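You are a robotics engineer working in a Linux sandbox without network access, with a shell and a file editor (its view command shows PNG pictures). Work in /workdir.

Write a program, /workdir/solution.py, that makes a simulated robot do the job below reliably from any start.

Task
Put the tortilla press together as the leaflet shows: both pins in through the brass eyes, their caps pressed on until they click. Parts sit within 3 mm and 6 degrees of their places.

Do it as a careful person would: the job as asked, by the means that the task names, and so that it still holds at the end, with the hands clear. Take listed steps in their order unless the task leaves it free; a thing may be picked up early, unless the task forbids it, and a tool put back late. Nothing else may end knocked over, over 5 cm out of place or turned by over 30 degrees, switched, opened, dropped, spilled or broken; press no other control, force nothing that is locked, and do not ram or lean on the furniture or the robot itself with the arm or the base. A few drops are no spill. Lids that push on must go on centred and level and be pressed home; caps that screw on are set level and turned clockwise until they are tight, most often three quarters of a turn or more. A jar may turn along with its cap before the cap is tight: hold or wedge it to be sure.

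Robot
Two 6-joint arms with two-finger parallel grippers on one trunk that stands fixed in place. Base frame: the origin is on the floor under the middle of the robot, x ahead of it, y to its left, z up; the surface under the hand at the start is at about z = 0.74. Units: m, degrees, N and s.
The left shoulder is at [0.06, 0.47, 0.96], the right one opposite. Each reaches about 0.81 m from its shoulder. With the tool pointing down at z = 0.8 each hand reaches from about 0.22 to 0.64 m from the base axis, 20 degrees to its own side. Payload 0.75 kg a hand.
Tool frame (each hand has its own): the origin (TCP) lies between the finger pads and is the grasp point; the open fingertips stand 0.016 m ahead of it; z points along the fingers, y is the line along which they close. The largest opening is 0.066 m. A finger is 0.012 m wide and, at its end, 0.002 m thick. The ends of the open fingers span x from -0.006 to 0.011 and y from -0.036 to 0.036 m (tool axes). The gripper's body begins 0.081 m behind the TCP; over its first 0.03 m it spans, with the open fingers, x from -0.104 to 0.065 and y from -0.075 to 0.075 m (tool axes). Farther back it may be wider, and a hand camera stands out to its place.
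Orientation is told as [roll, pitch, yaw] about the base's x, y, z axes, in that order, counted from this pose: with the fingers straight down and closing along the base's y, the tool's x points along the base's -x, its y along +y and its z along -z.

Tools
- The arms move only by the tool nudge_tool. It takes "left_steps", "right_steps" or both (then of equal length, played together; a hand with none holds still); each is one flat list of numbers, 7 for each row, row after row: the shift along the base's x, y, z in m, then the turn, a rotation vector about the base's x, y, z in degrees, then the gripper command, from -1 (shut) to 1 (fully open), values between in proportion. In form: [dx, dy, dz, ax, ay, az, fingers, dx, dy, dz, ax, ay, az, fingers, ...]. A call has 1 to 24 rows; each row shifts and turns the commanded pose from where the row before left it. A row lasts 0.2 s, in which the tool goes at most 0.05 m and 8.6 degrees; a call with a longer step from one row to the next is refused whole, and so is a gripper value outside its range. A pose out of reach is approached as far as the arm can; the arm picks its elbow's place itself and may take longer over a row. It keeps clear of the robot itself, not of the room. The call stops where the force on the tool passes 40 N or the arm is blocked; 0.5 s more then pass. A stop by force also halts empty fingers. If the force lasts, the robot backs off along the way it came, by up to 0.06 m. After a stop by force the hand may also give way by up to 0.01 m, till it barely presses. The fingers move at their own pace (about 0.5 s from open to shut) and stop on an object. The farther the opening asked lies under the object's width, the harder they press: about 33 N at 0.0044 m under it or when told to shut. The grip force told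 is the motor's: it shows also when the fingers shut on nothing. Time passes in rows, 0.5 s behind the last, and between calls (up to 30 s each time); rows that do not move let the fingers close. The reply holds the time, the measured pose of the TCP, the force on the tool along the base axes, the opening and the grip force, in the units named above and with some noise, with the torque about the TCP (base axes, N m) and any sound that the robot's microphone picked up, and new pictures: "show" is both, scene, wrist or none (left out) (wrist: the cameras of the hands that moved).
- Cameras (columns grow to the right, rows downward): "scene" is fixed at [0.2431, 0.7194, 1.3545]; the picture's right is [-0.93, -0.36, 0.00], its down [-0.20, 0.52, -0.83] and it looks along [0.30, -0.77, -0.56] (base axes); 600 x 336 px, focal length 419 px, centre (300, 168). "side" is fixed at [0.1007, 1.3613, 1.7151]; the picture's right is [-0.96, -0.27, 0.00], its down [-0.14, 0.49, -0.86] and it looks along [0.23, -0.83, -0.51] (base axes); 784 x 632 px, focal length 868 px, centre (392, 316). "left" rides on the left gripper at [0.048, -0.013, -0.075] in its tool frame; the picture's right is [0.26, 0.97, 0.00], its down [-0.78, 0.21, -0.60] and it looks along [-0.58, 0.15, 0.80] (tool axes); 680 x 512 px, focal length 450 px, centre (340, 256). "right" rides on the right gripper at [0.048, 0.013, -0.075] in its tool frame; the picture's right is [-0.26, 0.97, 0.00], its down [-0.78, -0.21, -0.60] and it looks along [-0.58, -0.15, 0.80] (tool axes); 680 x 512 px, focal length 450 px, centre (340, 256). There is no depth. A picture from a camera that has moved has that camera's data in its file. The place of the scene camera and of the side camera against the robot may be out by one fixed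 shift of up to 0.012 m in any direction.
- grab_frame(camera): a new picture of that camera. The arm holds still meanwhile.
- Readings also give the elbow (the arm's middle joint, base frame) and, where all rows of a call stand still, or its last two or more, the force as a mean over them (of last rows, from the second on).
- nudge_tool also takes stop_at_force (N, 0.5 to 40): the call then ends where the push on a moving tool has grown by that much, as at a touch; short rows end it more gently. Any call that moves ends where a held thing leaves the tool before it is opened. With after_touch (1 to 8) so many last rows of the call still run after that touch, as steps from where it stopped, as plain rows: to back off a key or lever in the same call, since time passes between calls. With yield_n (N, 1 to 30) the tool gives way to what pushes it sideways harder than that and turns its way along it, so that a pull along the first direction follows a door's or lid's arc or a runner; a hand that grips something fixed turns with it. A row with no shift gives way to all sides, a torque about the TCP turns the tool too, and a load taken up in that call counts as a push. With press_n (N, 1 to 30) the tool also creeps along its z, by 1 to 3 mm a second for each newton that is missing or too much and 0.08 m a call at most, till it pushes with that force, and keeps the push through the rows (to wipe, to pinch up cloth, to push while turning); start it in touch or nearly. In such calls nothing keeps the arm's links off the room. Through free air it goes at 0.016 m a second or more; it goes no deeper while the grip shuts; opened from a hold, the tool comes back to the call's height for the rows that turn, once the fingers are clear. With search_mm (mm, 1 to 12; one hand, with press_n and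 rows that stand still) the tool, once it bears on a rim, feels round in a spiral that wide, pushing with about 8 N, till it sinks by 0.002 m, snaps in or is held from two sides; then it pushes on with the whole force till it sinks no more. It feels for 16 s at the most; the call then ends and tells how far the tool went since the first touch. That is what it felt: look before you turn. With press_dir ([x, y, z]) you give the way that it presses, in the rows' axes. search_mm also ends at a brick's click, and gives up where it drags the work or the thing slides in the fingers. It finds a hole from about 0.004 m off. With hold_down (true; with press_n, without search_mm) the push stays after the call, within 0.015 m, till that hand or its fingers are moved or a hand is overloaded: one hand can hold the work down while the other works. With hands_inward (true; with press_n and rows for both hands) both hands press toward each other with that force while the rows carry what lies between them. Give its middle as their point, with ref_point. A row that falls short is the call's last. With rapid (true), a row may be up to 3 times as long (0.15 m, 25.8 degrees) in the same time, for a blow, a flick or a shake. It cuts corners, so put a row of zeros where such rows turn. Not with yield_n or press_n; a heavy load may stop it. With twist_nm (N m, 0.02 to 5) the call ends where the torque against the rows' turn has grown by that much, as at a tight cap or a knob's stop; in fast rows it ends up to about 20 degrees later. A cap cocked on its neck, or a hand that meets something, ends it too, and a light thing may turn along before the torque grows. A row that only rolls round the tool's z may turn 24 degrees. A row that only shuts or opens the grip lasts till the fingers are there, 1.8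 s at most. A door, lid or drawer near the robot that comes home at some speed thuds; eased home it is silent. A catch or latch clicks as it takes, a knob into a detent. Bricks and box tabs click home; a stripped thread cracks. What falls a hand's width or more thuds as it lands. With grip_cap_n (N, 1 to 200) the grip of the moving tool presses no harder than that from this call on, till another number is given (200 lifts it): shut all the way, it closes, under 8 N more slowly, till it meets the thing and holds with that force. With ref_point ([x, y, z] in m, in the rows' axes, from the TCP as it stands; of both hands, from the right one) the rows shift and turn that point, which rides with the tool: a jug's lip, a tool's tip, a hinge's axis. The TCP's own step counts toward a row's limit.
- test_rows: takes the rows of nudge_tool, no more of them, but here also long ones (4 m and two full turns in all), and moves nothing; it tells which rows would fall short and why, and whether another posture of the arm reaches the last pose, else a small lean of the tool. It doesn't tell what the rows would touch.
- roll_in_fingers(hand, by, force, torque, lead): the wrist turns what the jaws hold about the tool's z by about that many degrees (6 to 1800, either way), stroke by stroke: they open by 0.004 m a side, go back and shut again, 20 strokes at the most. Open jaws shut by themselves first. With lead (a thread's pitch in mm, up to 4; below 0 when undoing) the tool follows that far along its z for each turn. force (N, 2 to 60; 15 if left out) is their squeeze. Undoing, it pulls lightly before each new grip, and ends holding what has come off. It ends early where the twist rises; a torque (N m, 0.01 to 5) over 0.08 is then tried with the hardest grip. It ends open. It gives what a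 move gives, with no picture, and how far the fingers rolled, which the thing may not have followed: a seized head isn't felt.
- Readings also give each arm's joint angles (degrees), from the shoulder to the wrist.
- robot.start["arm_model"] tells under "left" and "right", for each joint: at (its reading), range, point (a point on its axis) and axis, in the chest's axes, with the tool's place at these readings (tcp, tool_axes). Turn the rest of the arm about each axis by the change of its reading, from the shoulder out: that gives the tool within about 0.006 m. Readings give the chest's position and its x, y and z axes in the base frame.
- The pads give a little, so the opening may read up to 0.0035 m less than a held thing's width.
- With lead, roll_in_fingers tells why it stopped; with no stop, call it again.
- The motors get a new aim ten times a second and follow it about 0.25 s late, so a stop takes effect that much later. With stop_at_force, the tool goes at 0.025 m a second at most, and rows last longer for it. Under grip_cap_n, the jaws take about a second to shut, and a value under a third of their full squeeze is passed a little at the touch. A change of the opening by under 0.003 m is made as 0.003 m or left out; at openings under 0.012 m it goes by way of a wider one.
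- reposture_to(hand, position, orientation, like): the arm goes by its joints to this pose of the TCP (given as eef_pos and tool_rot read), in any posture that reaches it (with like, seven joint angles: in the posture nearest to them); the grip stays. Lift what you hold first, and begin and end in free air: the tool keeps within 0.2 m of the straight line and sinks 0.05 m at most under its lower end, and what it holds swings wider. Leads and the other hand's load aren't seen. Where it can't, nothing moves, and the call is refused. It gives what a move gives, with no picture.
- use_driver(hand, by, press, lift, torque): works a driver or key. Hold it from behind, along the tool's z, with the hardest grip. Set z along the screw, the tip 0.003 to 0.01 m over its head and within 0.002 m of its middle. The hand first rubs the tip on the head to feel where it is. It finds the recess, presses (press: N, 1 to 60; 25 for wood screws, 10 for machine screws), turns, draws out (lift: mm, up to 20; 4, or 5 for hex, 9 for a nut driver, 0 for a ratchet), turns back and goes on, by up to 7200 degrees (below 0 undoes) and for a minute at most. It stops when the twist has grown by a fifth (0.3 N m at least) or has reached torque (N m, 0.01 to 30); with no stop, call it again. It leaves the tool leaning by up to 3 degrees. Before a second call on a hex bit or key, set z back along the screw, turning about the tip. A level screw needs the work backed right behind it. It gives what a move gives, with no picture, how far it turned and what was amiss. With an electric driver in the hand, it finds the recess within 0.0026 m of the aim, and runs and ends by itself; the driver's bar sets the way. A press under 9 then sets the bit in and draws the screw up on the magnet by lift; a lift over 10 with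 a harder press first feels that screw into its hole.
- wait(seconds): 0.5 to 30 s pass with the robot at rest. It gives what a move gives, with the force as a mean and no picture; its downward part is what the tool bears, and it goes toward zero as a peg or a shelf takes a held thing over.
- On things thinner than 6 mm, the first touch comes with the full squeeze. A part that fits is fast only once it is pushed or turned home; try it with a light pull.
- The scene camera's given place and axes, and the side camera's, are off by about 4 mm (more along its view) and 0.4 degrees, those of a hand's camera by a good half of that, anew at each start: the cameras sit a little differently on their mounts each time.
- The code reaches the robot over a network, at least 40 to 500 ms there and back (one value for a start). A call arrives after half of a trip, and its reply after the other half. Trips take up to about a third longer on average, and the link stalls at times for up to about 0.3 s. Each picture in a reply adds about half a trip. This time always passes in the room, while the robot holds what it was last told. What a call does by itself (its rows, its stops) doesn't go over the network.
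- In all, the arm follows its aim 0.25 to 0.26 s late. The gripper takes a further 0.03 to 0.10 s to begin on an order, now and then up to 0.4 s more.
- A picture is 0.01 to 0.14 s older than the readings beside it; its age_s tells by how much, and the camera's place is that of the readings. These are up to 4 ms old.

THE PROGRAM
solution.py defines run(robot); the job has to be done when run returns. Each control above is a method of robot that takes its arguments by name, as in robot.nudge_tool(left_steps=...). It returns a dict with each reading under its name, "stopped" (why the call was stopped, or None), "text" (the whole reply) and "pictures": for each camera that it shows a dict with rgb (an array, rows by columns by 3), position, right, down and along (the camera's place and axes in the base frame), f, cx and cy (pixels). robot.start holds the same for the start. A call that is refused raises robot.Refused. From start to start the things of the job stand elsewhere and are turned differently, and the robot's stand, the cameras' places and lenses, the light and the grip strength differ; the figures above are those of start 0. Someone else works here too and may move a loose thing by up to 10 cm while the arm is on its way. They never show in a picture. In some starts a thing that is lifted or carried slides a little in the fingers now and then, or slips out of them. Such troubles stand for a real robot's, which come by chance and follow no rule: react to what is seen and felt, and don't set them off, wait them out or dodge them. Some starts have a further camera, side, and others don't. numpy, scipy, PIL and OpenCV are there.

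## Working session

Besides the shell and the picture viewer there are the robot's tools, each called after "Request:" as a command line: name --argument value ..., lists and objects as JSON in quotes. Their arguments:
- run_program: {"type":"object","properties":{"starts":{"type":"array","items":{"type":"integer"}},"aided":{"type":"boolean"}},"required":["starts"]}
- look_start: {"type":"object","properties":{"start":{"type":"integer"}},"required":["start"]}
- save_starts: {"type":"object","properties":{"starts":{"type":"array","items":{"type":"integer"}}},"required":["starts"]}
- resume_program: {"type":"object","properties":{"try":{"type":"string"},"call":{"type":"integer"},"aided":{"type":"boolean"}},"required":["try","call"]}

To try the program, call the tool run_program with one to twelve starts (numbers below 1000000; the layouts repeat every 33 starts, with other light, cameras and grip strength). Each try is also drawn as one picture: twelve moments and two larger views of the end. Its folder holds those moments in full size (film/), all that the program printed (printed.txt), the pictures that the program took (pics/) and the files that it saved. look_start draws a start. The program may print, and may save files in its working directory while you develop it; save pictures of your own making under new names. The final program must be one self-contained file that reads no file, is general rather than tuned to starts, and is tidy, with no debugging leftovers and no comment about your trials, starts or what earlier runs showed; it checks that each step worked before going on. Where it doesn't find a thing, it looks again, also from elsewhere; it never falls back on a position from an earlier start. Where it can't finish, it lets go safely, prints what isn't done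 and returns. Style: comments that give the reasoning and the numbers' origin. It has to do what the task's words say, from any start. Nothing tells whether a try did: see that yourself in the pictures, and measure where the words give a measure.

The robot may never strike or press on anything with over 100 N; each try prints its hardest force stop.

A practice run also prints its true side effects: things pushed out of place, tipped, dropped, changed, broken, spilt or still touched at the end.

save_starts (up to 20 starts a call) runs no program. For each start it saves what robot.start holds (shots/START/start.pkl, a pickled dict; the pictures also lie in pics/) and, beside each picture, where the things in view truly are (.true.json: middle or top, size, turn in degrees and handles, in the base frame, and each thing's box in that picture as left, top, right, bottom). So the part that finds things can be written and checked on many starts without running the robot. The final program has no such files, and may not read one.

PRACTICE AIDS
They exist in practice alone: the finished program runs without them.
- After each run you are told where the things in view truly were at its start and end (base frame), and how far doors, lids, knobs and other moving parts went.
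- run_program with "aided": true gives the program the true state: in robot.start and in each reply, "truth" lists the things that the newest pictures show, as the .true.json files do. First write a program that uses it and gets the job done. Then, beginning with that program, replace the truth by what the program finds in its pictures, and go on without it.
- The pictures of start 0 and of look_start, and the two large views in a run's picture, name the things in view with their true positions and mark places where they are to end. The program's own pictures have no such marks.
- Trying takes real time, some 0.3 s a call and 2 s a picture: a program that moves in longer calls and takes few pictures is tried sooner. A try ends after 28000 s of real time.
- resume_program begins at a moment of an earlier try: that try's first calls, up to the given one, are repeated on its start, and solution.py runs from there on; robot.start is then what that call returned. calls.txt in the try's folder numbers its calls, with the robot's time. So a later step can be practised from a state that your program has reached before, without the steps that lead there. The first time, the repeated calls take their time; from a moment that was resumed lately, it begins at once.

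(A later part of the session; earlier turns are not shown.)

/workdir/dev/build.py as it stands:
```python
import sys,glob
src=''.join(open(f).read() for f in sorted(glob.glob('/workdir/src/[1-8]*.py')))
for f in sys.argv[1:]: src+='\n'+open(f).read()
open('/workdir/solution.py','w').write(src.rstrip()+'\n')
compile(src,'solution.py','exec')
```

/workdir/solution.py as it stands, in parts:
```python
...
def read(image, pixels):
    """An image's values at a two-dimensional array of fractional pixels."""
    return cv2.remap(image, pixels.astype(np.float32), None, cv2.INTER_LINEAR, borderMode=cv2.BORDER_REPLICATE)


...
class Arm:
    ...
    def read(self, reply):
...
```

Request:
run_program --starts '[210,211,212,213,214,215,216,217,218,219,232,240]'

```text
start 210: the program ran to its end; ended at 1086 s after 509 calls; force stops 0; side effects: none; picture: runs/027_start210/film.png
truly, at the start (base frame, m): press base middle [0.549, 0.063, 0.805], turned -90.0 degrees; top plate middle [0.562, 0.345, 0.772], turned 169.0 degrees; brass wear block middle [0.671, -0.228, 0.766], turned 77.0 degrees; walnut lever middle [0.38, -0.145, 0.765], turned 175.0 degrees; red-headed pivot pin middle [0.548, -0.2, 0.762], turned 172.0 degrees; red-headed pivot pin middle [0.473, -0.2, 0.762], turned 172.0 degrees; red pin cap middle [0.405, 0.333, 0.762], turned 174.0 degrees; red pin cap middle [0.405, 0.243, 0.762], turned 174.0 degrees; grey prep board middle [0.524, 0.063, 0.752], turned -90.0 degrees
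truly, at the end (base frame, m): press base middle [0.434, 0.017, 0.804], turned -87.0 degrees; top plate middle [0.449, 0.017, 0.796], turned -87.0 degrees; brass wear block middle [0.483, 0.019, 0.818], turned 93.0 degrees; walnut lever middle [0.452, 0.019, 0.844], turned -87.0 degrees; red-headed pivot pin middle [0.537, 0.018, 0.805], turned -177.0 degrees; red-headed pivot pin middle [0.334, 0.009, 0.842], turned -176.0 degrees; red pin cap middle [0.332, 0.054, 0.842], turned 2.0 degrees; red pin cap middle [0.535, 0.064, 0.805], turned -177.0 degrees
truly, parts that move: brown carton back top flap turns from 90 (shut) to 0 (open) degrees: 0 at the start, 0 to 0 on the way, 0 at the end; brown carton back wall turns from 90 (shut) to 0 (open) degrees: 178 at the start, 178 to 178 on the way, 178 at the end; brown carton back bottom flap turns from 90 (shut) to 0 (open) degrees: 0 at the start, 0 to 0 on the way, 0 at the end; brown carton right bottom flap turns from 90 (shut) to 0 (open) degrees: -0 at the start, -0 to -0 on the way, -0 at the end
The press is assembled.

start 211: the program ran to its end; ended at 1205 s after 575 calls; force stops 0; side effects: none; picture: runs/027_start211/film.png
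truly, at the start (base frame, m): press base middle [0.489, -0.09, 0.805], turned -79.0 degrees; top plate middle [0.55, 0.14, 0.772], turned -90.0 degrees; brass wear block middle [0.7, -0.179, 0.76], turned -78.0 degrees; walnut lever middle [0.509, -0.235, 0.765], turned -90.0 degrees; red-headed pivot pin middle [0.53, -0.348, 0.762], turned 172.0 degrees; red-headed pivot pin middle [0.455, -0.348, 0.762], turned 172.0 degrees; red pin cap middle [0.385, 0.185, 0.762], turned 175.0 degrees; red pin cap middle [0.385, 0.095, 0.762], turned 175.0 degrees; grey prep board middle [0.505, -0.085, 0.752], turned -90.0 degrees
truly, at the end (base frame, m): press base middle [0.43, -0.007, 0.804], turned -94.0 degrees; top plate middle [0.445, -0.008, 0.796], turned -93.0 degrees; brass wear block middle [0.48, -0.011, 0.818], turned -94.0 degrees; walnut lever middle [0.448, -0.009, 0.844], turned -94.0 degrees; red-headed pivot pin middle [0.533, -0.018, 0.805], turned -176.0 degrees; red-headed pivot pin middle [0.329, -0.004, 0.842], turned -24.0 degrees; red pin cap middle [0.332, 0.041, 0.842], turned 178.0 degrees; red pin cap middle [0.535, 0.027, 0.805], turned 177.0 degrees; brown carton right bottom flap middle [0.415, 0.59, 0.744], turned to -0.0 degrees (shut 90.0, open 0.0); brown carton back bottom flap middle [0.411, 0.625, 0.751], turned to 0.0 degrees (shut 90.0, open 0.0); brown carton right wall middle [0.5, 0.59, 0.744], turned to 2.0 degrees (shut 90.0, open 0.0); brown carton back wall middle [0.5, 0.625, 0.751], turned to 178.0 degrees (shut 90.0, open 0.0); red tape gun middle [0.574, 0.419, 0.769], turned 10.0 degrees
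truly, parts that move: brown carton right bottom flap turns from 90 (shut) to 0 (open) degrees: -0 at the start, -0 to -0 on the way, -0 at the end; brown carton back bottom flap turns from 90 (shut) to 0 (open) degrees: 0 at the start, 0 to 0 on the way, 0 at the end; brown carton right wall turns from 90 (shut) to 0 (open) degrees: 2 at the start, 2 to 2 on the way, 2 at the end; brown carton back wall turns from 90 (shut) to 0 (open) degrees: 178 at the start, 178 to 178 on the way, 178 at the end; brown carton back top flap turns from 90 (shut) to 0 (open) degrees: 0 at the start, 0 to 0 on the way, 0 at the end
Trouble: the lever has moved.
The press is assembled.

start 212: the program ran to its end; ended at 1275 s after 658 calls; force stops 0; side effects: none; picture: runs/027_start212/film.png
truly, at the start (base frame, m): press base middle [0.498, 0.035, 0.805], turned 90.0 degrees; top plate middle [0.518, 0.324, 0.772], turned -110.0 degrees; brass wear block middle [0.612, -0.275, 0.766], turned 11.0 degrees; walnut lever middle [0.479, -0.098, 0.765], turned -88.0 degrees; red-headed pivot pin middle [0.504, -0.21, 0.762], turned 174.0 degrees; red-headed pivot pin middle [0.429, -0.212, 0.762], turned 174.0 degrees; red pin cap middle [0.342, 0.318, 0.762], turned 176.0 degrees; red pin cap middle [0.345, 0.228, 0.762], turned 176.0 degrees; grey prep board middle [0.471, 0.052, 0.752], turned -88.0 degrees; press leaflet middle [0.777, -0.025, 0.873], turned -84.0 degrees
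truly, at the end (base frame, m): press base middle [0.43, 0.01, 0.805], turned 94.0 degrees; top plate middle [0.415, 0.009, 0.797], turned 94.0 degrees; brass wear block middle [0.38, 0.006, 0.819], turned -85.0 degrees; walnut lever middle [0.411, 0.011, 0.846], turned 93.0 degrees; red-headed pivot pin middle [0.529, 0.02, 0.845], turned -177.0 degrees; red-headed pivot pin middle [0.327, 0.006, 0.804], turned 133.0 degrees; red pin cap middle [0.532, -0.025, 0.845], turned -176.0 degrees; red pin cap middle [0.33, -0.039, 0.805], turned 162.0 degrees; red tape gun middle [0.524, 0.569, 0.769], turned 10.0 degrees
truly, parts that move: brown carton right bottom flap turns from 90 (shut) to 0 (open) degrees: -0 at the start, -0 to -0 on the way, -0 at the end; brown carton back bottom flap turns from 90 (shut) to 0 (open) degrees: 0 at the start, 0 to 0 on the way, 0 at the end; brown carton back wall turns from 90 (shut) to 0 (open) degrees: 178 at the start, 178 to 178 on the way, 178 at the end; brown carton right wall turns from 90 (shut) to 0 (open) degrees: 2 at the start, 2 to 2 on the way, 2 at the end
The press is assembled.

start 213: the program ran to its end; ended at 1425 s after 631 calls; force stops 0; side effects: none; picture: runs/027_start213/film.png
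truly, at the start (base frame, m): press base middle [0.499, 0.025, 0.805], turned 21.0 degrees; top plate middle [0.518, 0.336, 0.772], turned -167.0 degrees; brass wear block middle [0.529, -0.241, 0.766], turned -30.0 degrees; walnut lever middle [0.306, -0.173, 0.765], turned 168.0 degrees; red-headed pivot pin middle [0.48, -0.198, 0.762], turned 172.0 degrees; red-headed pivot pin middle [0.405, -0.198, 0.762], turned 172.0 degrees; red pin cap middle [0.335, 0.335, 0.762], turned 175.0 degrees; red pin cap middle [0.335, 0.245, 0.762], turned 175.0 degrees; grey prep board middle [0.455, 0.065, 0.752], turned -90.0 degrees
truly, at the end (base frame, m): press base middle [0.426, 0.017, 0.805], turned -88.0 degrees; top plate middle [0.441, 0.018, 0.797], turned -88.0 degrees; brass wear block middle [0.476, 0.019, 0.819], turned 91.0 degrees; walnut lever middle [0.445, 0.019, 0.846], turned -88.0 degrees; red-headed pivot pin middle [0.529, 0.017, 0.804], turned -178.0 degrees; red-headed pivot pin middle [0.326, 0.01, 0.845], turned -176.0 degrees; red pin cap middle [0.325, 0.055, 0.845], turned 1.0 degrees; red pin cap middle [0.527, 0.062, 0.804], turned -178.0 degrees; red tape gun middle [0.524, 0.569, 0.769], turned 10.0 degrees
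truly, parts that move: brown carton right wall turns from 90 (shut) to 0 (open) degrees: 2 at the start, 2 to 2 on the way, 2 at the end; brown carton right bottom flap turns from 90 (shut) to 0 (open) degrees: -0 at the start, -0 to -0 on the way, -0 at the end; brown carton back wall turns from 90 (shut) to 0 (open) degrees: 178 at the start, 178 to 178 on the way, 178 at the end; brown carton back bottom flap turns from 90 (shut) to 0 (open) degrees: 0 at the start, 0 to 0 on the way, 0 at the end
Trouble: the lever has moved.
Trouble: stopped in row 8 (left hand): the held thing left the tool; the commanded pose is now the measured one.
Trouble: stopped in row 7 (right hand): the held thing left the tool; the commanded pose is now the measured one.
Trouble: stopped in row 7 (right hand): the held thing left the tool; the commanded pose is now the measured one.
The press is assembled.

start 214: the program ran to its end; ended at 1260 s after 519 calls; force stops 0; side effects: none; picture: runs/027_start214/film.png
truly, at the start (base frame, m): press base middle [0.489, 0.061, 0.805], turned -91.0 degrees; top plate middle [0.505, 0.293, 0.772], turned -179.0 degrees; brass wear block middle [0.604, -0.155, 0.766], turned -71.0 degrees; walnut lever middle [0.307, 0.103, 0.765], turned 1.0 degrees; red-headed pivot pin middle [0.486, -0.202, 0.762], turned 171.0 degrees; red-headed pivot pin middle [0.411, -0.201, 0.762], turned 171.0 degrees; red pin cap middle [0.347, 0.332, 0.762], turned 174.0 degrees; red pin cap middle [0.346, 0.242, 0.762], turned 174.0 degrees; grey prep board middle [0.464, 0.061, 0.752], turned -91.0 degrees
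truly, at the end (base frame, m): press base middle [0.43, 0.01, 0.805], turned -87.0 degrees; top plate middle [0.446, 0.009, 0.797], turned -87.0 degrees; brass wear block middle [0.481, 0.011, 0.819], turned -86.0 degrees; walnut lever middle [0.449, 0.01, 0.846], turned -88.0 degrees; red-headed pivot pin middle [0.534, 0.011, 0.804], turned -177.0 degrees; red-headed pivot pin middle [0.331, 0.001, 0.845], turned -177.0 degrees; red pin cap middle [0.329, 0.047, 0.845], turned 2.0 degrees; red pin cap middle [0.531, 0.056, 0.804], turned -177.0 degrees; red tape gun middle [0.524, 0.569, 0.769], turned 10.0 degrees
truly, parts that move: brown carton right bottom flap turns from 90 (shut) to 0 (open) degrees: -0 at the start, -0 to -0 on the way, -0 at the end; brown carton back bottom flap turns from 90 (shut) to 0 (open) degrees: 0 at the start, 0 to 0 on the way, 0 at the end; brown carton back wall turns from 90 (shut) to 0 (open) degrees: 178 at the start, 178 to 178 on the way, 178 at the end; brown carton back top flap turns from 90 (shut) to 0 (open) degrees: 0 at the start, 0 to 0 on the way, 0 at the end
Trouble: stopped in row 6 (left hand): the held thing left the tool; the commanded pose is now the measured one.
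The press is assembled.

start 215: the program ran to its end; ended at 862 s after 466 calls; force stops 0; side effects: none; picture: runs/027_start215/film.png
truly, at the start (base frame, m): press base middle [0.53, 0.015, 0.805], turned -90.0 degrees; top plate middle [0.571, 0.249, 0.772], turned 142.0 degrees; brass wear block middle [0.604, -0.337, 0.754], turned -41.0 degrees; walnut lever middle [0.509, -0.135, 0.765], turned -90.0 degrees; red-headed pivot pin middle [0.53, -0.248, 0.762], turned 172.0 degrees; red-headed pivot pin middle [0.455, -0.248, 0.762], turned 172.0 degrees; red pin cap middle [0.385, 0.285, 0.762], turned 175.0 degrees; red pin cap middle [0.385, 0.195, 0.762], turned 175.0 degrees; grey prep board middle [0.505, 0.015, 0.752], turned -90.0 degrees
truly, at the end (base frame, m): press base middle [0.415, 0.009, 0.804], turned -91.0 degrees; top plate middle [0.43, 0.008, 0.796], turned -91.0 degrees; brass wear block middle [0.465, 0.008, 0.818], turned 89.0 degrees; walnut lever middle [0.433, 0.009, 0.844], turned -91.0 degrees; red-headed pivot pin middle [0.518, 0.004, 0.805], turned 180.0 degrees; red-headed pivot pin middle [0.314, 0.007, 0.842], turned -10.0 degrees; red pin cap middle [0.315, 0.052, 0.842], turned -2.0 degrees; red pin cap middle [0.519, 0.049, 0.805], turned 180.0 degrees; red tape gun middle [0.574, 0.519, 0.769], turned 10.0 degrees
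truly, parts that move: brown carton right bottom flap turns from 90 (shut) to 0 (open) degrees: -0 at the start, -0 to -0 on the way, -0 at the end; brown carton back bottom flap turns from 90 (shut) to 0 (open) degrees: 0 at the start, 0 to 0 on the way, 0 at the end; brown carton back wall turns from 90 (shut) to 0 (open) degrees: 178 at the start, 178 to 178 on the way, 178 at the end
Trouble: the block has moved.
The press is assembled.

start 216: the program ran to its end; ended at 904 s after 469 calls; force stops 0; side effects: none; picture: runs/027_start216/film.png
truly, at the start (base frame, m): press base middle [0.417, 0.045, 0.805], turned -90.0 degrees; top plate middle [0.474, 0.317, 0.772], turned -17.0 degrees; brass wear block middle [0.493, -0.224, 0.766], turned 86.0 degrees; walnut lever middle [0.396, -0.105, 0.765], turned -90.0 degrees; red-headed pivot pin middle [0.417, -0.218, 0.762], turned 172.0 degrees; red-headed pivot pin middle [0.342, -0.218, 0.762], turned 172.0 degrees; red pin cap middle [0.271, 0.315, 0.762], turned 175.0 degrees; red pin cap middle [0.271, 0.225, 0.762], turned 175.0 degrees; grey prep board middle [0.392, 0.045, 0.752], turned -90.0 degrees; press leaflet middle [0.721, 0.027, 0.873], turned -85.0 degrees
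truly, at the end (base frame, m): press base middle [0.418, 0.047, 0.805], turned -90.0 degrees; top plate middle [0.433, 0.047, 0.797], turned -89.0 degrees; brass wear block middle [0.468, 0.048, 0.819], turned 92.0 degrees; walnut lever middle [0.436, 0.049, 0.846], turned -90.0 degrees; red-headed pivot pin middle [0.521, 0.044, 0.804], turned -179.0 degrees; red-headed pivot pin middle [0.318, 0.043, 0.845], turned -178.0 degrees; red pin cap middle [0.318, 0.089, 0.845], turned -11.0 degrees; red pin cap middle [0.521, 0.089, 0.804], turned -1.0 degrees; red tape gun middle [0.474, 0.569, 0.769], turned 10.0 degrees
truly, parts that move: brown carton right wall turns from 90 (shut) to 0 (open) degrees: 2 at the start, 2 to 2 on the way, 2 at the end; brown carton right bottom flap turns from 90 (shut) to 0 (open) degrees: -0 at the start, -0 to -0 on the way, -0 at the end; brown carton back bottom flap turns from 90 (shut) to 0 (open) degrees: 0 at the start, 0 to 0 on the way, 0 at the end
The press is assembled.

start 217: the program ran to its end; ended at 827 s after 448 calls; force stops 0; side effects: none; picture: runs/027_start217/film.png
truly, at the start (base frame, m): press base middle [0.43, 0.015, 0.805], turned -90.0 degrees; top plate middle [0.459, 0.27, 0.772], turned -112.0 degrees; brass wear block middle [0.578, -0.168, 0.754], turned 90.0 degrees; walnut lever middle [0.409, -0.135, 0.765], turned -90.0 degrees; red-headed pivot pin middle [0.43, -0.248, 0.762], turned 172.0 degrees; red-headed pivot pin middle [0.355, -0.248, 0.762], turned 172.0 degrees; red pin cap middle [0.285, 0.285, 0.762], turned 175.0 degrees; red pin cap middle [0.285, 0.195, 0.762], turned 175.0 degrees; grey prep board middle [0.405, 0.015, 0.752], turned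 -90.0 degrees; press leaflet middle [0.722, -0.061, 0.873], turned -90.0 degrees
truly, at the end (base frame, m): press base middle [0.431, 0.017, 0.805], turned -90.0 degrees; top plate middle [0.446, 0.016, 0.797], turned -90.0 degrees; brass wear block middle [0.481, 0.017, 0.819], turned 91.0 degrees; walnut lever middle [0.45, 0.016, 0.846], turned -91.0 degrees; red-headed pivot pin middle [0.534, 0.014, 0.804], turned -180.0 degrees; red-headed pivot pin middle [0.332, 0.013, 0.845], turned -178.0 degrees; red pin cap middle [0.332, 0.059, 0.846], turned -5.0 degrees; red pin cap middle [0.534, 0.059, 0.804], turned -180.0 degrees; red tape gun middle [0.474, 0.519, 0.769], turned 10.0 degrees; brown carton right wall middle [0.4, 0.69, 0.744], turned to 2.0 degrees (shut 90.0, open 0.0)
truly, parts that move: brown carton right wall turns from 90 (shut) to 0 (open) degrees: 2 at the start, 2 to 2 on the way, 2 at the end; brown carton right top flap turns from 90 (shut) to 0 (open) degrees: -0 at the start, -0 to -0 on the way, -0 at the end; brown carton back top flap turns from 90 (shut) to 0 (open) degrees: 0 at the start, 0 to 0 on the way, 0 at the end; brown carton back wall turns from 90 (shut) to 0 (open) degrees: 178 at the start, 178 to 178 on the way, 178 at the end; brown carton right bottom flap turns from 90 (shut) to 0 (open) degrees: -0 at the start, -0 to -0 on the way, -0 at the end; brown carton back bottom flap turns from 90 (shut) to 0 (open) degrees: 0 at the start, 0 to 0 on the way, 0 at the end
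Trouble: the block has moved.
The press is assembled.

start 218: the program ran to its end; ended at 1002 s after 498 calls; force stops 0; side effects: none; picture: runs/027_start218/film.png
truly, at the start (base frame, m): press base middle [0.52, 0.06, 0.805], turned -90.0 degrees; top plate middle [0.531, 0.318, 0.772], turned -85.0 degrees; brass wear block middle [0.568, -0.242, 0.766], turned -23.0 degrees; walnut lever middle [0.34, 0.069, 0.765], turned -8.0 degrees; red-headed pivot pin middle [0.521, -0.203, 0.762], turned 172.0 degrees; red-headed pivot pin middle [0.446, -0.203, 0.762], turned 172.0 degrees; red pin cap middle [0.374, 0.329, 0.762], turned 175.0 degrees; red pin cap middle [0.375, 0.239, 0.762], turned 175.0 degrees; grey prep board middle [0.495, 0.06, 0.752], turned -90.0 degrees
truly, at the end (base frame, m): press base middle [0.416, 0.001, 0.804], turned -90.0 degrees; top plate middle [0.432, 0.0, 0.796], turned -90.0 degrees; brass wear block middle [0.467, 0.0, 0.818], turned -90.0 degrees; walnut lever middle [0.434, -0.001, 0.844], turned -91.0 degrees; red-headed pivot pin middle [0.52, -0.003, 0.805], turned -180.0 degrees; red-headed pivot pin middle [0.316, -0.003, 0.842], turned -179.0 degrees; red pin cap middle [0.316, 0.043, 0.842], turned -2.0 degrees; red pin cap middle [0.52, 0.042, 0.805], turned -180.0 degrees
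truly, parts that move: brown carton right wall turns from 90 (shut) to 0 (open) degrees: 2 at the start, 2 to 2 on the way, 2 at the end; brown carton right top flap turns from 90 (shut) to 0 (open) degrees: -0 at the start, -0 to -0 on the way, -0 at the end; brown carton right bottom flap turns from 90 (shut) to 0 (open) degrees: -0 at the start, -0 to -0 on the way, -0 at the end; brown carton back bottom flap turns from 90 (shut) to 0 (open) degrees: 0 at the start, 0 to 0 on the way, 0 at the end; brown carton back wall turns from 90 (shut) to 0 (open) degrees: 178 at the start, 178 to 178 on the way, 178 at the end
Trouble: stopped in row 9 (left hand): the held thing left the tool; the commanded pose is now the measured one.
The press is assembled.

start 219: the program ran to its end; ended at 970 s after 530 calls; force stops 0; side effects: none; picture: runs/027_start219/film.png
truly, at the start (base frame, m): press base middle [0.493, -0.087, 0.805], turned -94.0 degrees; top plate middle [0.525, 0.161, 0.772], turned -11.0 degrees; brass wear block middle [0.638, -0.385, 0.752], turned 30.0 degrees; walnut lever middle [0.319, -0.386, 0.765], turned -175.0 degrees; red-headed pivot pin middle [0.472, -0.349, 0.762], turned 171.0 degrees; red-headed pivot pin middle [0.397, -0.349, 0.762], turned 171.0 degrees; red pin cap middle [0.332, 0.185, 0.762], turned 174.0 degrees; red pin cap middle [0.331, 0.095, 0.762], turned 174.0 degrees; grey prep board middle [0.45, -0.086, 0.752], turned -91.0 degrees
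truly, at the end (base frame, m): press base middle [0.413, 0.0, 0.805], turned -84.0 degrees; top plate middle [0.429, 0.001, 0.797], turned -84.0 degrees; brass wear block middle [0.464, 0.004, 0.819], turned -83.0 degrees; walnut lever middle [0.432, 0.002, 0.846], turned -84.0 degrees; red-headed pivot pin middle [0.516, 0.007, 0.804], turned -174.0 degrees; red-headed pivot pin middle [0.314, -0.014, 0.845], turned 3.0 degrees; red pin cap middle [0.31, 0.031, 0.845], turned 6.0 degrees; red pin cap middle [0.512, 0.052, 0.804], turned 5.0 degrees; brown carton right bottom flap middle [0.365, 0.59, 0.744], turned to -0.0 degrees (shut 90.0, open 0.0); brown carton back bottom flap middle [0.361, 0.625, 0.751], turned to 0.0 degrees (shut 90.0, open 0.0); brown carton right wall middle [0.45, 0.59, 0.744], turned to 2.0 degrees (shut 90.0, open 0.0); red tape gun middle [0.524, 0.419, 0.769], turned 10.0 degrees; brown carton back wall middle [0.45, 0.625, 0.751], turned to 178.0 degrees (shut 90.0, open 0.0); brown carton back top flap middle [0.539, 0.625, 0.751], turned to 0.0 degrees (shut 90.0, open 0.0)
truly, parts that move: brown carton back wall turns from 90 (shut) to 0 (open) degrees: 178 at the start, 178 to 178 on the way, 178 at the end; brown carton right bottom flap turns from 90 (shut) to 0 (open) degrees: -0 at the start, -0 to -0 on the way, -0 at the end; brown carton back bottom flap turns from 90 (shut) to 0 (open) degrees: 0 at the start, 0 to 0 on the way, 0 at the end; brown carton right wall turns from 90 (shut) to 0 (open) degrees: 2 at the start, 2 to 2 on the way, 2 at the end; brown carton back top flap turns from 90 (shut) to 0 (open) degrees: 0 at the start, 0 to 0 on the way, 0 at the end
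The press is assembled.

start 232: the program ran to its end; ended at 895 s after 469 calls; force stops 0; side effects: none; picture: runs/027_start232/film.png
truly, at the start (base frame, m): press base middle [0.523, 0.011, 0.805], turned -91.0 degrees; top plate middle [0.551, 0.272, 0.772], turned 91.0 degrees; brass wear block middle [0.614, -0.315, 0.766], turned 175.0 degrees; walnut lever middle [0.441, -0.119, 0.765], turned -97.0 degrees; red-headed pivot pin middle [0.518, -0.252, 0.762], turned 171.0 degrees; red-headed pivot pin middle [0.443, -0.25, 0.762], turned 171.0 degrees; red pin cap middle [0.384, 0.284, 0.762], turned 173.0 degrees; red pin cap middle [0.382, 0.194, 0.762], turned 173.0 degrees; grey prep board middle [0.498, 0.012, 0.752], turned -91.0 degrees
truly, at the end (base frame, m): press base middle [0.42, 0.029, 0.804], turned -90.0 degrees; top plate middle [0.435, 0.029, 0.796], turned -90.0 degrees; brass wear block middle [0.47, 0.029, 0.818], turned 90.0 degrees; walnut lever middle [0.438, 0.029, 0.844], turned -90.0 degrees; red-headed pivot pin middle [0.523, 0.025, 0.805], turned -180.0 degrees; red-headed pivot pin middle [0.32, 0.026, 0.842], turned -179.0 degrees; red pin cap middle [0.32, 0.071, 0.842], turned -3.0 degrees; red pin cap middle [0.523, 0.071, 0.805], turned -180.0 degrees; brown carton right bottom flap middle [0.415, 0.69, 0.744], turned to -0.0 degrees (shut 90.0, open 0.0); red tape gun middle [0.574, 0.519, 0.769], turned 10.0 degrees
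truly, parts that move: brown carton right bottom flap turns from 90 (shut) to 0 (open) degrees: -0 at the start, -0 to -0 on the way, -0 at the end; brown carton right wall turns from 90 (shut) to 0 (open) degrees: 2 at the start, 2 to 2 on the way, 2 at the end; brown carton back bottom flap turns from 90 (shut) to 0 (open) degrees: 0 at the start, 0 to 0 on the way, 0 at the end; brown carton back wall turns from 90 (shut) to 0 (open) degrees: 178 at the start, 178 to 178 on the way, 178 at the end
The press is assembled.

start 240: the program ran to its end; ended at 1069 s after 590 calls; force stops 0; side effects: none; picture: runs/027_start240/film.png
truly, at the start (base frame, m): press base middle [0.575, 0.036, 0.805], turned -74.0 degrees; top plate middle [0.595, 0.307, 0.772], turned 4.0 degrees; brass wear block middle [0.629, -0.279, 0.766], turned -164.0 degrees; walnut lever middle [0.397, 0.01, 0.765], turned -177.0 degrees; red-headed pivot pin middle [0.58, -0.248, 0.762], turned 172.0 degrees; red-headed pivot pin middle [0.505, -0.248, 0.762], turned 172.0 degrees; red pin cap middle [0.435, 0.285, 0.762], turned 175.0 degrees; red pin cap middle [0.435, 0.195, 0.762], turned 175.0 degrees; grey prep board middle [0.555, 0.015, 0.752], turned -90.0 degrees
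truly, at the end (base frame, m): press base middle [0.459, 0.006, 0.804], turned -90.0 degrees; top plate middle [0.474, 0.006, 0.795], turned -90.0 degrees; brass wear block middle [0.509, 0.007, 0.818], turned 89.0 degrees; walnut lever middle [0.477, 0.005, 0.844], turned -90.0 degrees; red-headed pivot pin middle [0.562, 0.003, 0.805], turned 180.0 degrees; red-headed pivot pin middle [0.358, 0.003, 0.842], turned -180.0 degrees; red pin cap middle [0.358, 0.048, 0.842], turned -180.0 degrees; red pin cap middle [0.562, 0.048, 0.805], turned 180.0 degrees
truly, parts that move: brown carton right wall turns from 90 (shut) to 0 (open) degrees: 2 at the start, 2 to 2 on the way, 2 at the end; brown carton right bottom flap turns from 90 (shut) to 0 (open) degrees: -0 at the start, -0 to -0 on the way, -0 at the end; brown carton back wall turns from 90 (shut) to 0 (open) degrees: 178 at the start, 178 to 178 on the way, 178 at the end; brown carton back top flap turns from 90 (shut) to 0 (open) degrees: 0 at the start, 0 to 0 on the way, 0 at the end; brown carton right top flap turns from 90 (shut) to 0 (open) degrees: -0 at the start, -0 to -0 on the way, -0 at the end; brown carton back bottom flap turns from 90 (shut) to 0 (open) degrees: 0 at the start, 0 to 0 on the way, 0 at the end
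The press is assembled.
```

```bash
cd /workdir && diff -r src tmp/src_027 && echo same; python3 dev/build.py && wc -l solution.py && grep -n -i -E "trace|imwrite|open\(|pickle|np\.save|start ?[0-9]+|trial|debug|TODO|truth" solution.py | head -20; awk 'length>120' solution.py | wc -l; python3 -c "import ast,sys; ast.parse(open('solution.py').read()); import solution; print('ok')"; python3 -m pyflakes solution.py 2>&1 | head
```

```text
same
2429 solution.py
535:        trials = grid(*(np.arange(-n, n + 1) for n in counts))
536:        sigmas = trials * step / np.maximum(sizes, 1e-6)
537:        trials, sigmas = trials[length(sigmas) < 3.8], sigmas[length(sigmas) < 3.8]
544:            scores[length(trials - trials[scores.argmax()]) < 2.3] = -1
0
ok
python3.13: No module named pyflakes
```

```bash
cd /workdir && sed -n 1,80p solution.py; grep -n "print(" solution.py
```

```text
"""Puts the tortilla press together in the leaflet's order: top plate, hinge pin, its cap, wear
block, lever, lever pin, its cap.

The arms' readings are degrees off, and the fits have about a millimetre of play. So the edges of
small models of the parts are fitted to the pictures, and one Kalman filter learns from these fits
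both where the parts are and how each arm errs. Every placing is aimed with the held part and its
seat in the same picture, and is looked at again afterwards.

Lengths are in mm and angles in degrees; only the calls to the robot use metres. A pose is a 4 x 4
matrix. A twist is a shift followed by a rotation vector.
"""
import collections
import contextlib
import copy
import functools
import itertools

import cv2
import numpy as np
from scipy.sparse.csgraph import dijkstra
from scipy.spatial.transform import Rotation

# ---------------------------------------------------------------------------------- geometry

RAD = np.pi / 180
X, Y, Z = np.eye(3)


def unit(v):
    v = np.asarray(v, float)
    return v / np.maximum(np.linalg.norm(v, axis=-1, keepdims=True), 1e-12)


def length(v):
    return np.linalg.norm(v, axis=-1)


def wrap(angle):
    return (angle + 180) % 360 - 180


def angle_between(a, b):
    return np.arccos(np.clip((unit(a) * unit(b)).sum(-1), -1, 1)) / RAD


def grid(*axes):
    """Every combination of the given values, one to a row."""
    return np.stack(np.meshgrid(*axes, indexing="ij"), -1).reshape(-1, len(axes))


def sample(points, count):
    return np.random.default_rng(0).permutation(points)[:count]


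def spiral(axis, step, count):
    """Evenly spread offsets across one of the main axes, from the middle outward."""
    turns = np.arange(count)[:, None]
    return step * np.sqrt(turns) * (np.cos(2.4 * turns) * np.roll(axis, 1) + np.sin(2.4 * turns) * np.roll(axis, 2))


def pose(rotation, position=(0, 0, 0)):
    """Like the next five functions, this works on stacks as well."""
    rotation, position = np.asarray(rotation), np.asarray(position)
    T = np.zeros(np.broadcast_shapes(rotation.shape[:-2], position.shape[:-1]) + (4, 4))
    T[..., :3, :3], T[..., :3, 3], T[..., 3, 3] = rotation, position, 1
    return T


def shift(x=0.0, y=0.0, z=0.0):
    return pose(np.eye(3), np.stack(np.broadcast_arrays(x, y, z), -1))


def turn(axis, angle):
    """The pose that turns about the axis 'x', 'y' or 'z'."""
    i, j = {"x": (1, 2), "y": (2, 0), "z": (0, 1)}[axis]
    angle = np.asarray(angle) * RAD
    T = np.zeros(angle.shape + (4, 4)) + np.eye(4)
    T[..., i, i] = T[..., j, j] = np.cos(angle)
    T[..., j, i], T[..., i, j] = np.sin(angle), -np.sin(angle)
    return T
2400:        print(f"The {swung[0].name} may sit a little aside.")
2415:                print(f"Could not clear the hands: {trouble}.")
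2417:        print("Not done: " + ", ".join(missing) + "." if missing else "The press is assembled.")
2427:            print(f"Trouble: {trouble}.")
```

```bash
cd /workdir && grep -n "trials" src/*.py; sed -n 525,550p solution.py
```

```text
src/30_vision.py:183:        trials = grid(*(np.arange(-n, n + 1) for n in counts))
src/30_vision.py:184:        sigmas = trials * step / np.maximum(sizes, 1e-6)
src/30_vision.py:185:        trials, sigmas = trials[length(sigmas) < 3.8], sigmas[length(sigmas) < 3.8]
src/30_vision.py:192:            scores[length(trials - trials[scores.argmax()]) < 2.3] = -1
        pixels, motion = self.motion(T)
        which = np.searchsorted(np.cumsum(self.weights), (np.arange(80) + 0.5) / 80 * self.weights.sum())
        values, vectors = np.linalg.eigh(spread)
        root = vectors * np.sqrt(np.maximum(values, 0))
        moves = np.einsum("ij,ijk->ik", self.across[which], motion[which]) @ root
        _, sizes, modes = np.linalg.svd(moves / np.sqrt(len(which)), full_matrices=False)
        step = 3.0
        while np.prod(2 * np.round(3 * sizes / step) + 1) > 20000:
            step *= 1.15
        counts = np.round(3 * sizes / step)
        trials = grid(*(np.arange(-n, n + 1) for n in counts))
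        sigmas = trials * step / np.maximum(sizes, 1e-6)
        trials, sigmas = trials[length(sigmas) < 3.8], sigmas[length(sigmas) < 3.8]
        twists = sigmas @ modes @ root.T
        moved = pixels[which] + (twists @ motion[which].reshape(-1, 6).T).reshape(len(twists), -1, 2)
        scores = self.evidence(moved, 0.5 + 0.6 * step, which).mean(1) - 0.004 * length(sigmas) ** 2
        found, least = [], 0.85 * scores.max()
        while len(found) < 3 and scores.max() >= least:
            found.append(twists[scores.argmax()])
            scores[length(trials - trials[scores.argmax()]) < 2.3] = -1
        return found, step, sizes[0]


class Fit:
    """The pose in the camera's frame at which a model best matches a picture.
```

```bash
cd /workdir && sed -i '183,192s/trials/nodes/g' src/30_vision.py && grep -n "nodes" src/30_vision.py; python3 dev/build.py && python3 -c "import solution; print('ok')" && cp solution.py tmp/solution_028.py && rm -rf tmp/src_028 && cp -r src tmp/src_028; sed -n 2380,2429p solution.py
```

```text
183:        nodes = grid(*(np.arange(-n, n + 1) for n in counts))
184:        sigmas = nodes * step / np.maximum(sizes, 1e-6)
185:        nodes, sigmas = nodes[length(sigmas) < 3.8], sigmas[length(sigmas) < 3.8]
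192:            scores[length(nodes - nodes[scores.argmax()]) < 2.3] = -1
ok
    def free_hands(self):
        # A hand that steadies a fitted pin lets go last.
        for arm in sorted(self.arms, key=lambda arm: any(arm.held is seat.part for seat in self.seats)):
            self.free_hand(arm)

    def assemble(self):
        """Carries on from the last part that is fitted."""
        self.free_hands()
        self.survey()
        if not (self.world.base.known and self.world.board.known):
            raise Trouble("the base and its board are not to be seen")
        for seat in reversed(list(itertools.takewhile(lambda seat: not seat.part, reversed(self.seats)))):
            self.position_base()
            self.fill(seat)
        for _ in range(4):
            self.review()
            swung = [seat for seat in self.seats if seat.part and not seat.part.small and seat.swing() > 1.7]
            if not swung:
                return
            self.straighten(swung[0])
        print(f"The {swung[0].name} may sit a little aside.")

    def give_up(self, arm):
        """Lowers whatever is still held onto what is under it, and takes the hand away."""
        if arm.held:
            self.creep(arm, arm.tool.pose, -Z, 150, 1, 5)
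            self.let_go(arm)
        self.park(arm)

    def finish(self):
        """Ends with both hands open and clear, whatever has happened."""
        for step in (self.free_hands, *(functools.partial(self.give_up, arm) for arm in self.arms)):
            try:
                step()
            except (Trouble, self.robot.Refused) as trouble:
                print(f"Could not clear the hands: {trouble}.")
        missing = [seat.name for seat in self.seats if not seat.part]
        print("Not done: " + ", ".join(missing) + "." if missing else "The press is assembled.")


def run(robot):
    job, troubles = Job(robot), collections.Counter()
    while ATTEMPTS not in troubles.values():
        try:
            job.assemble()
            break
        except (Trouble, robot.Refused) as trouble:
            print(f"Trouble: {trouble}.")
            troubles[sum(seat.part is None for seat in job.seats)] += 1
    job.finish()
```

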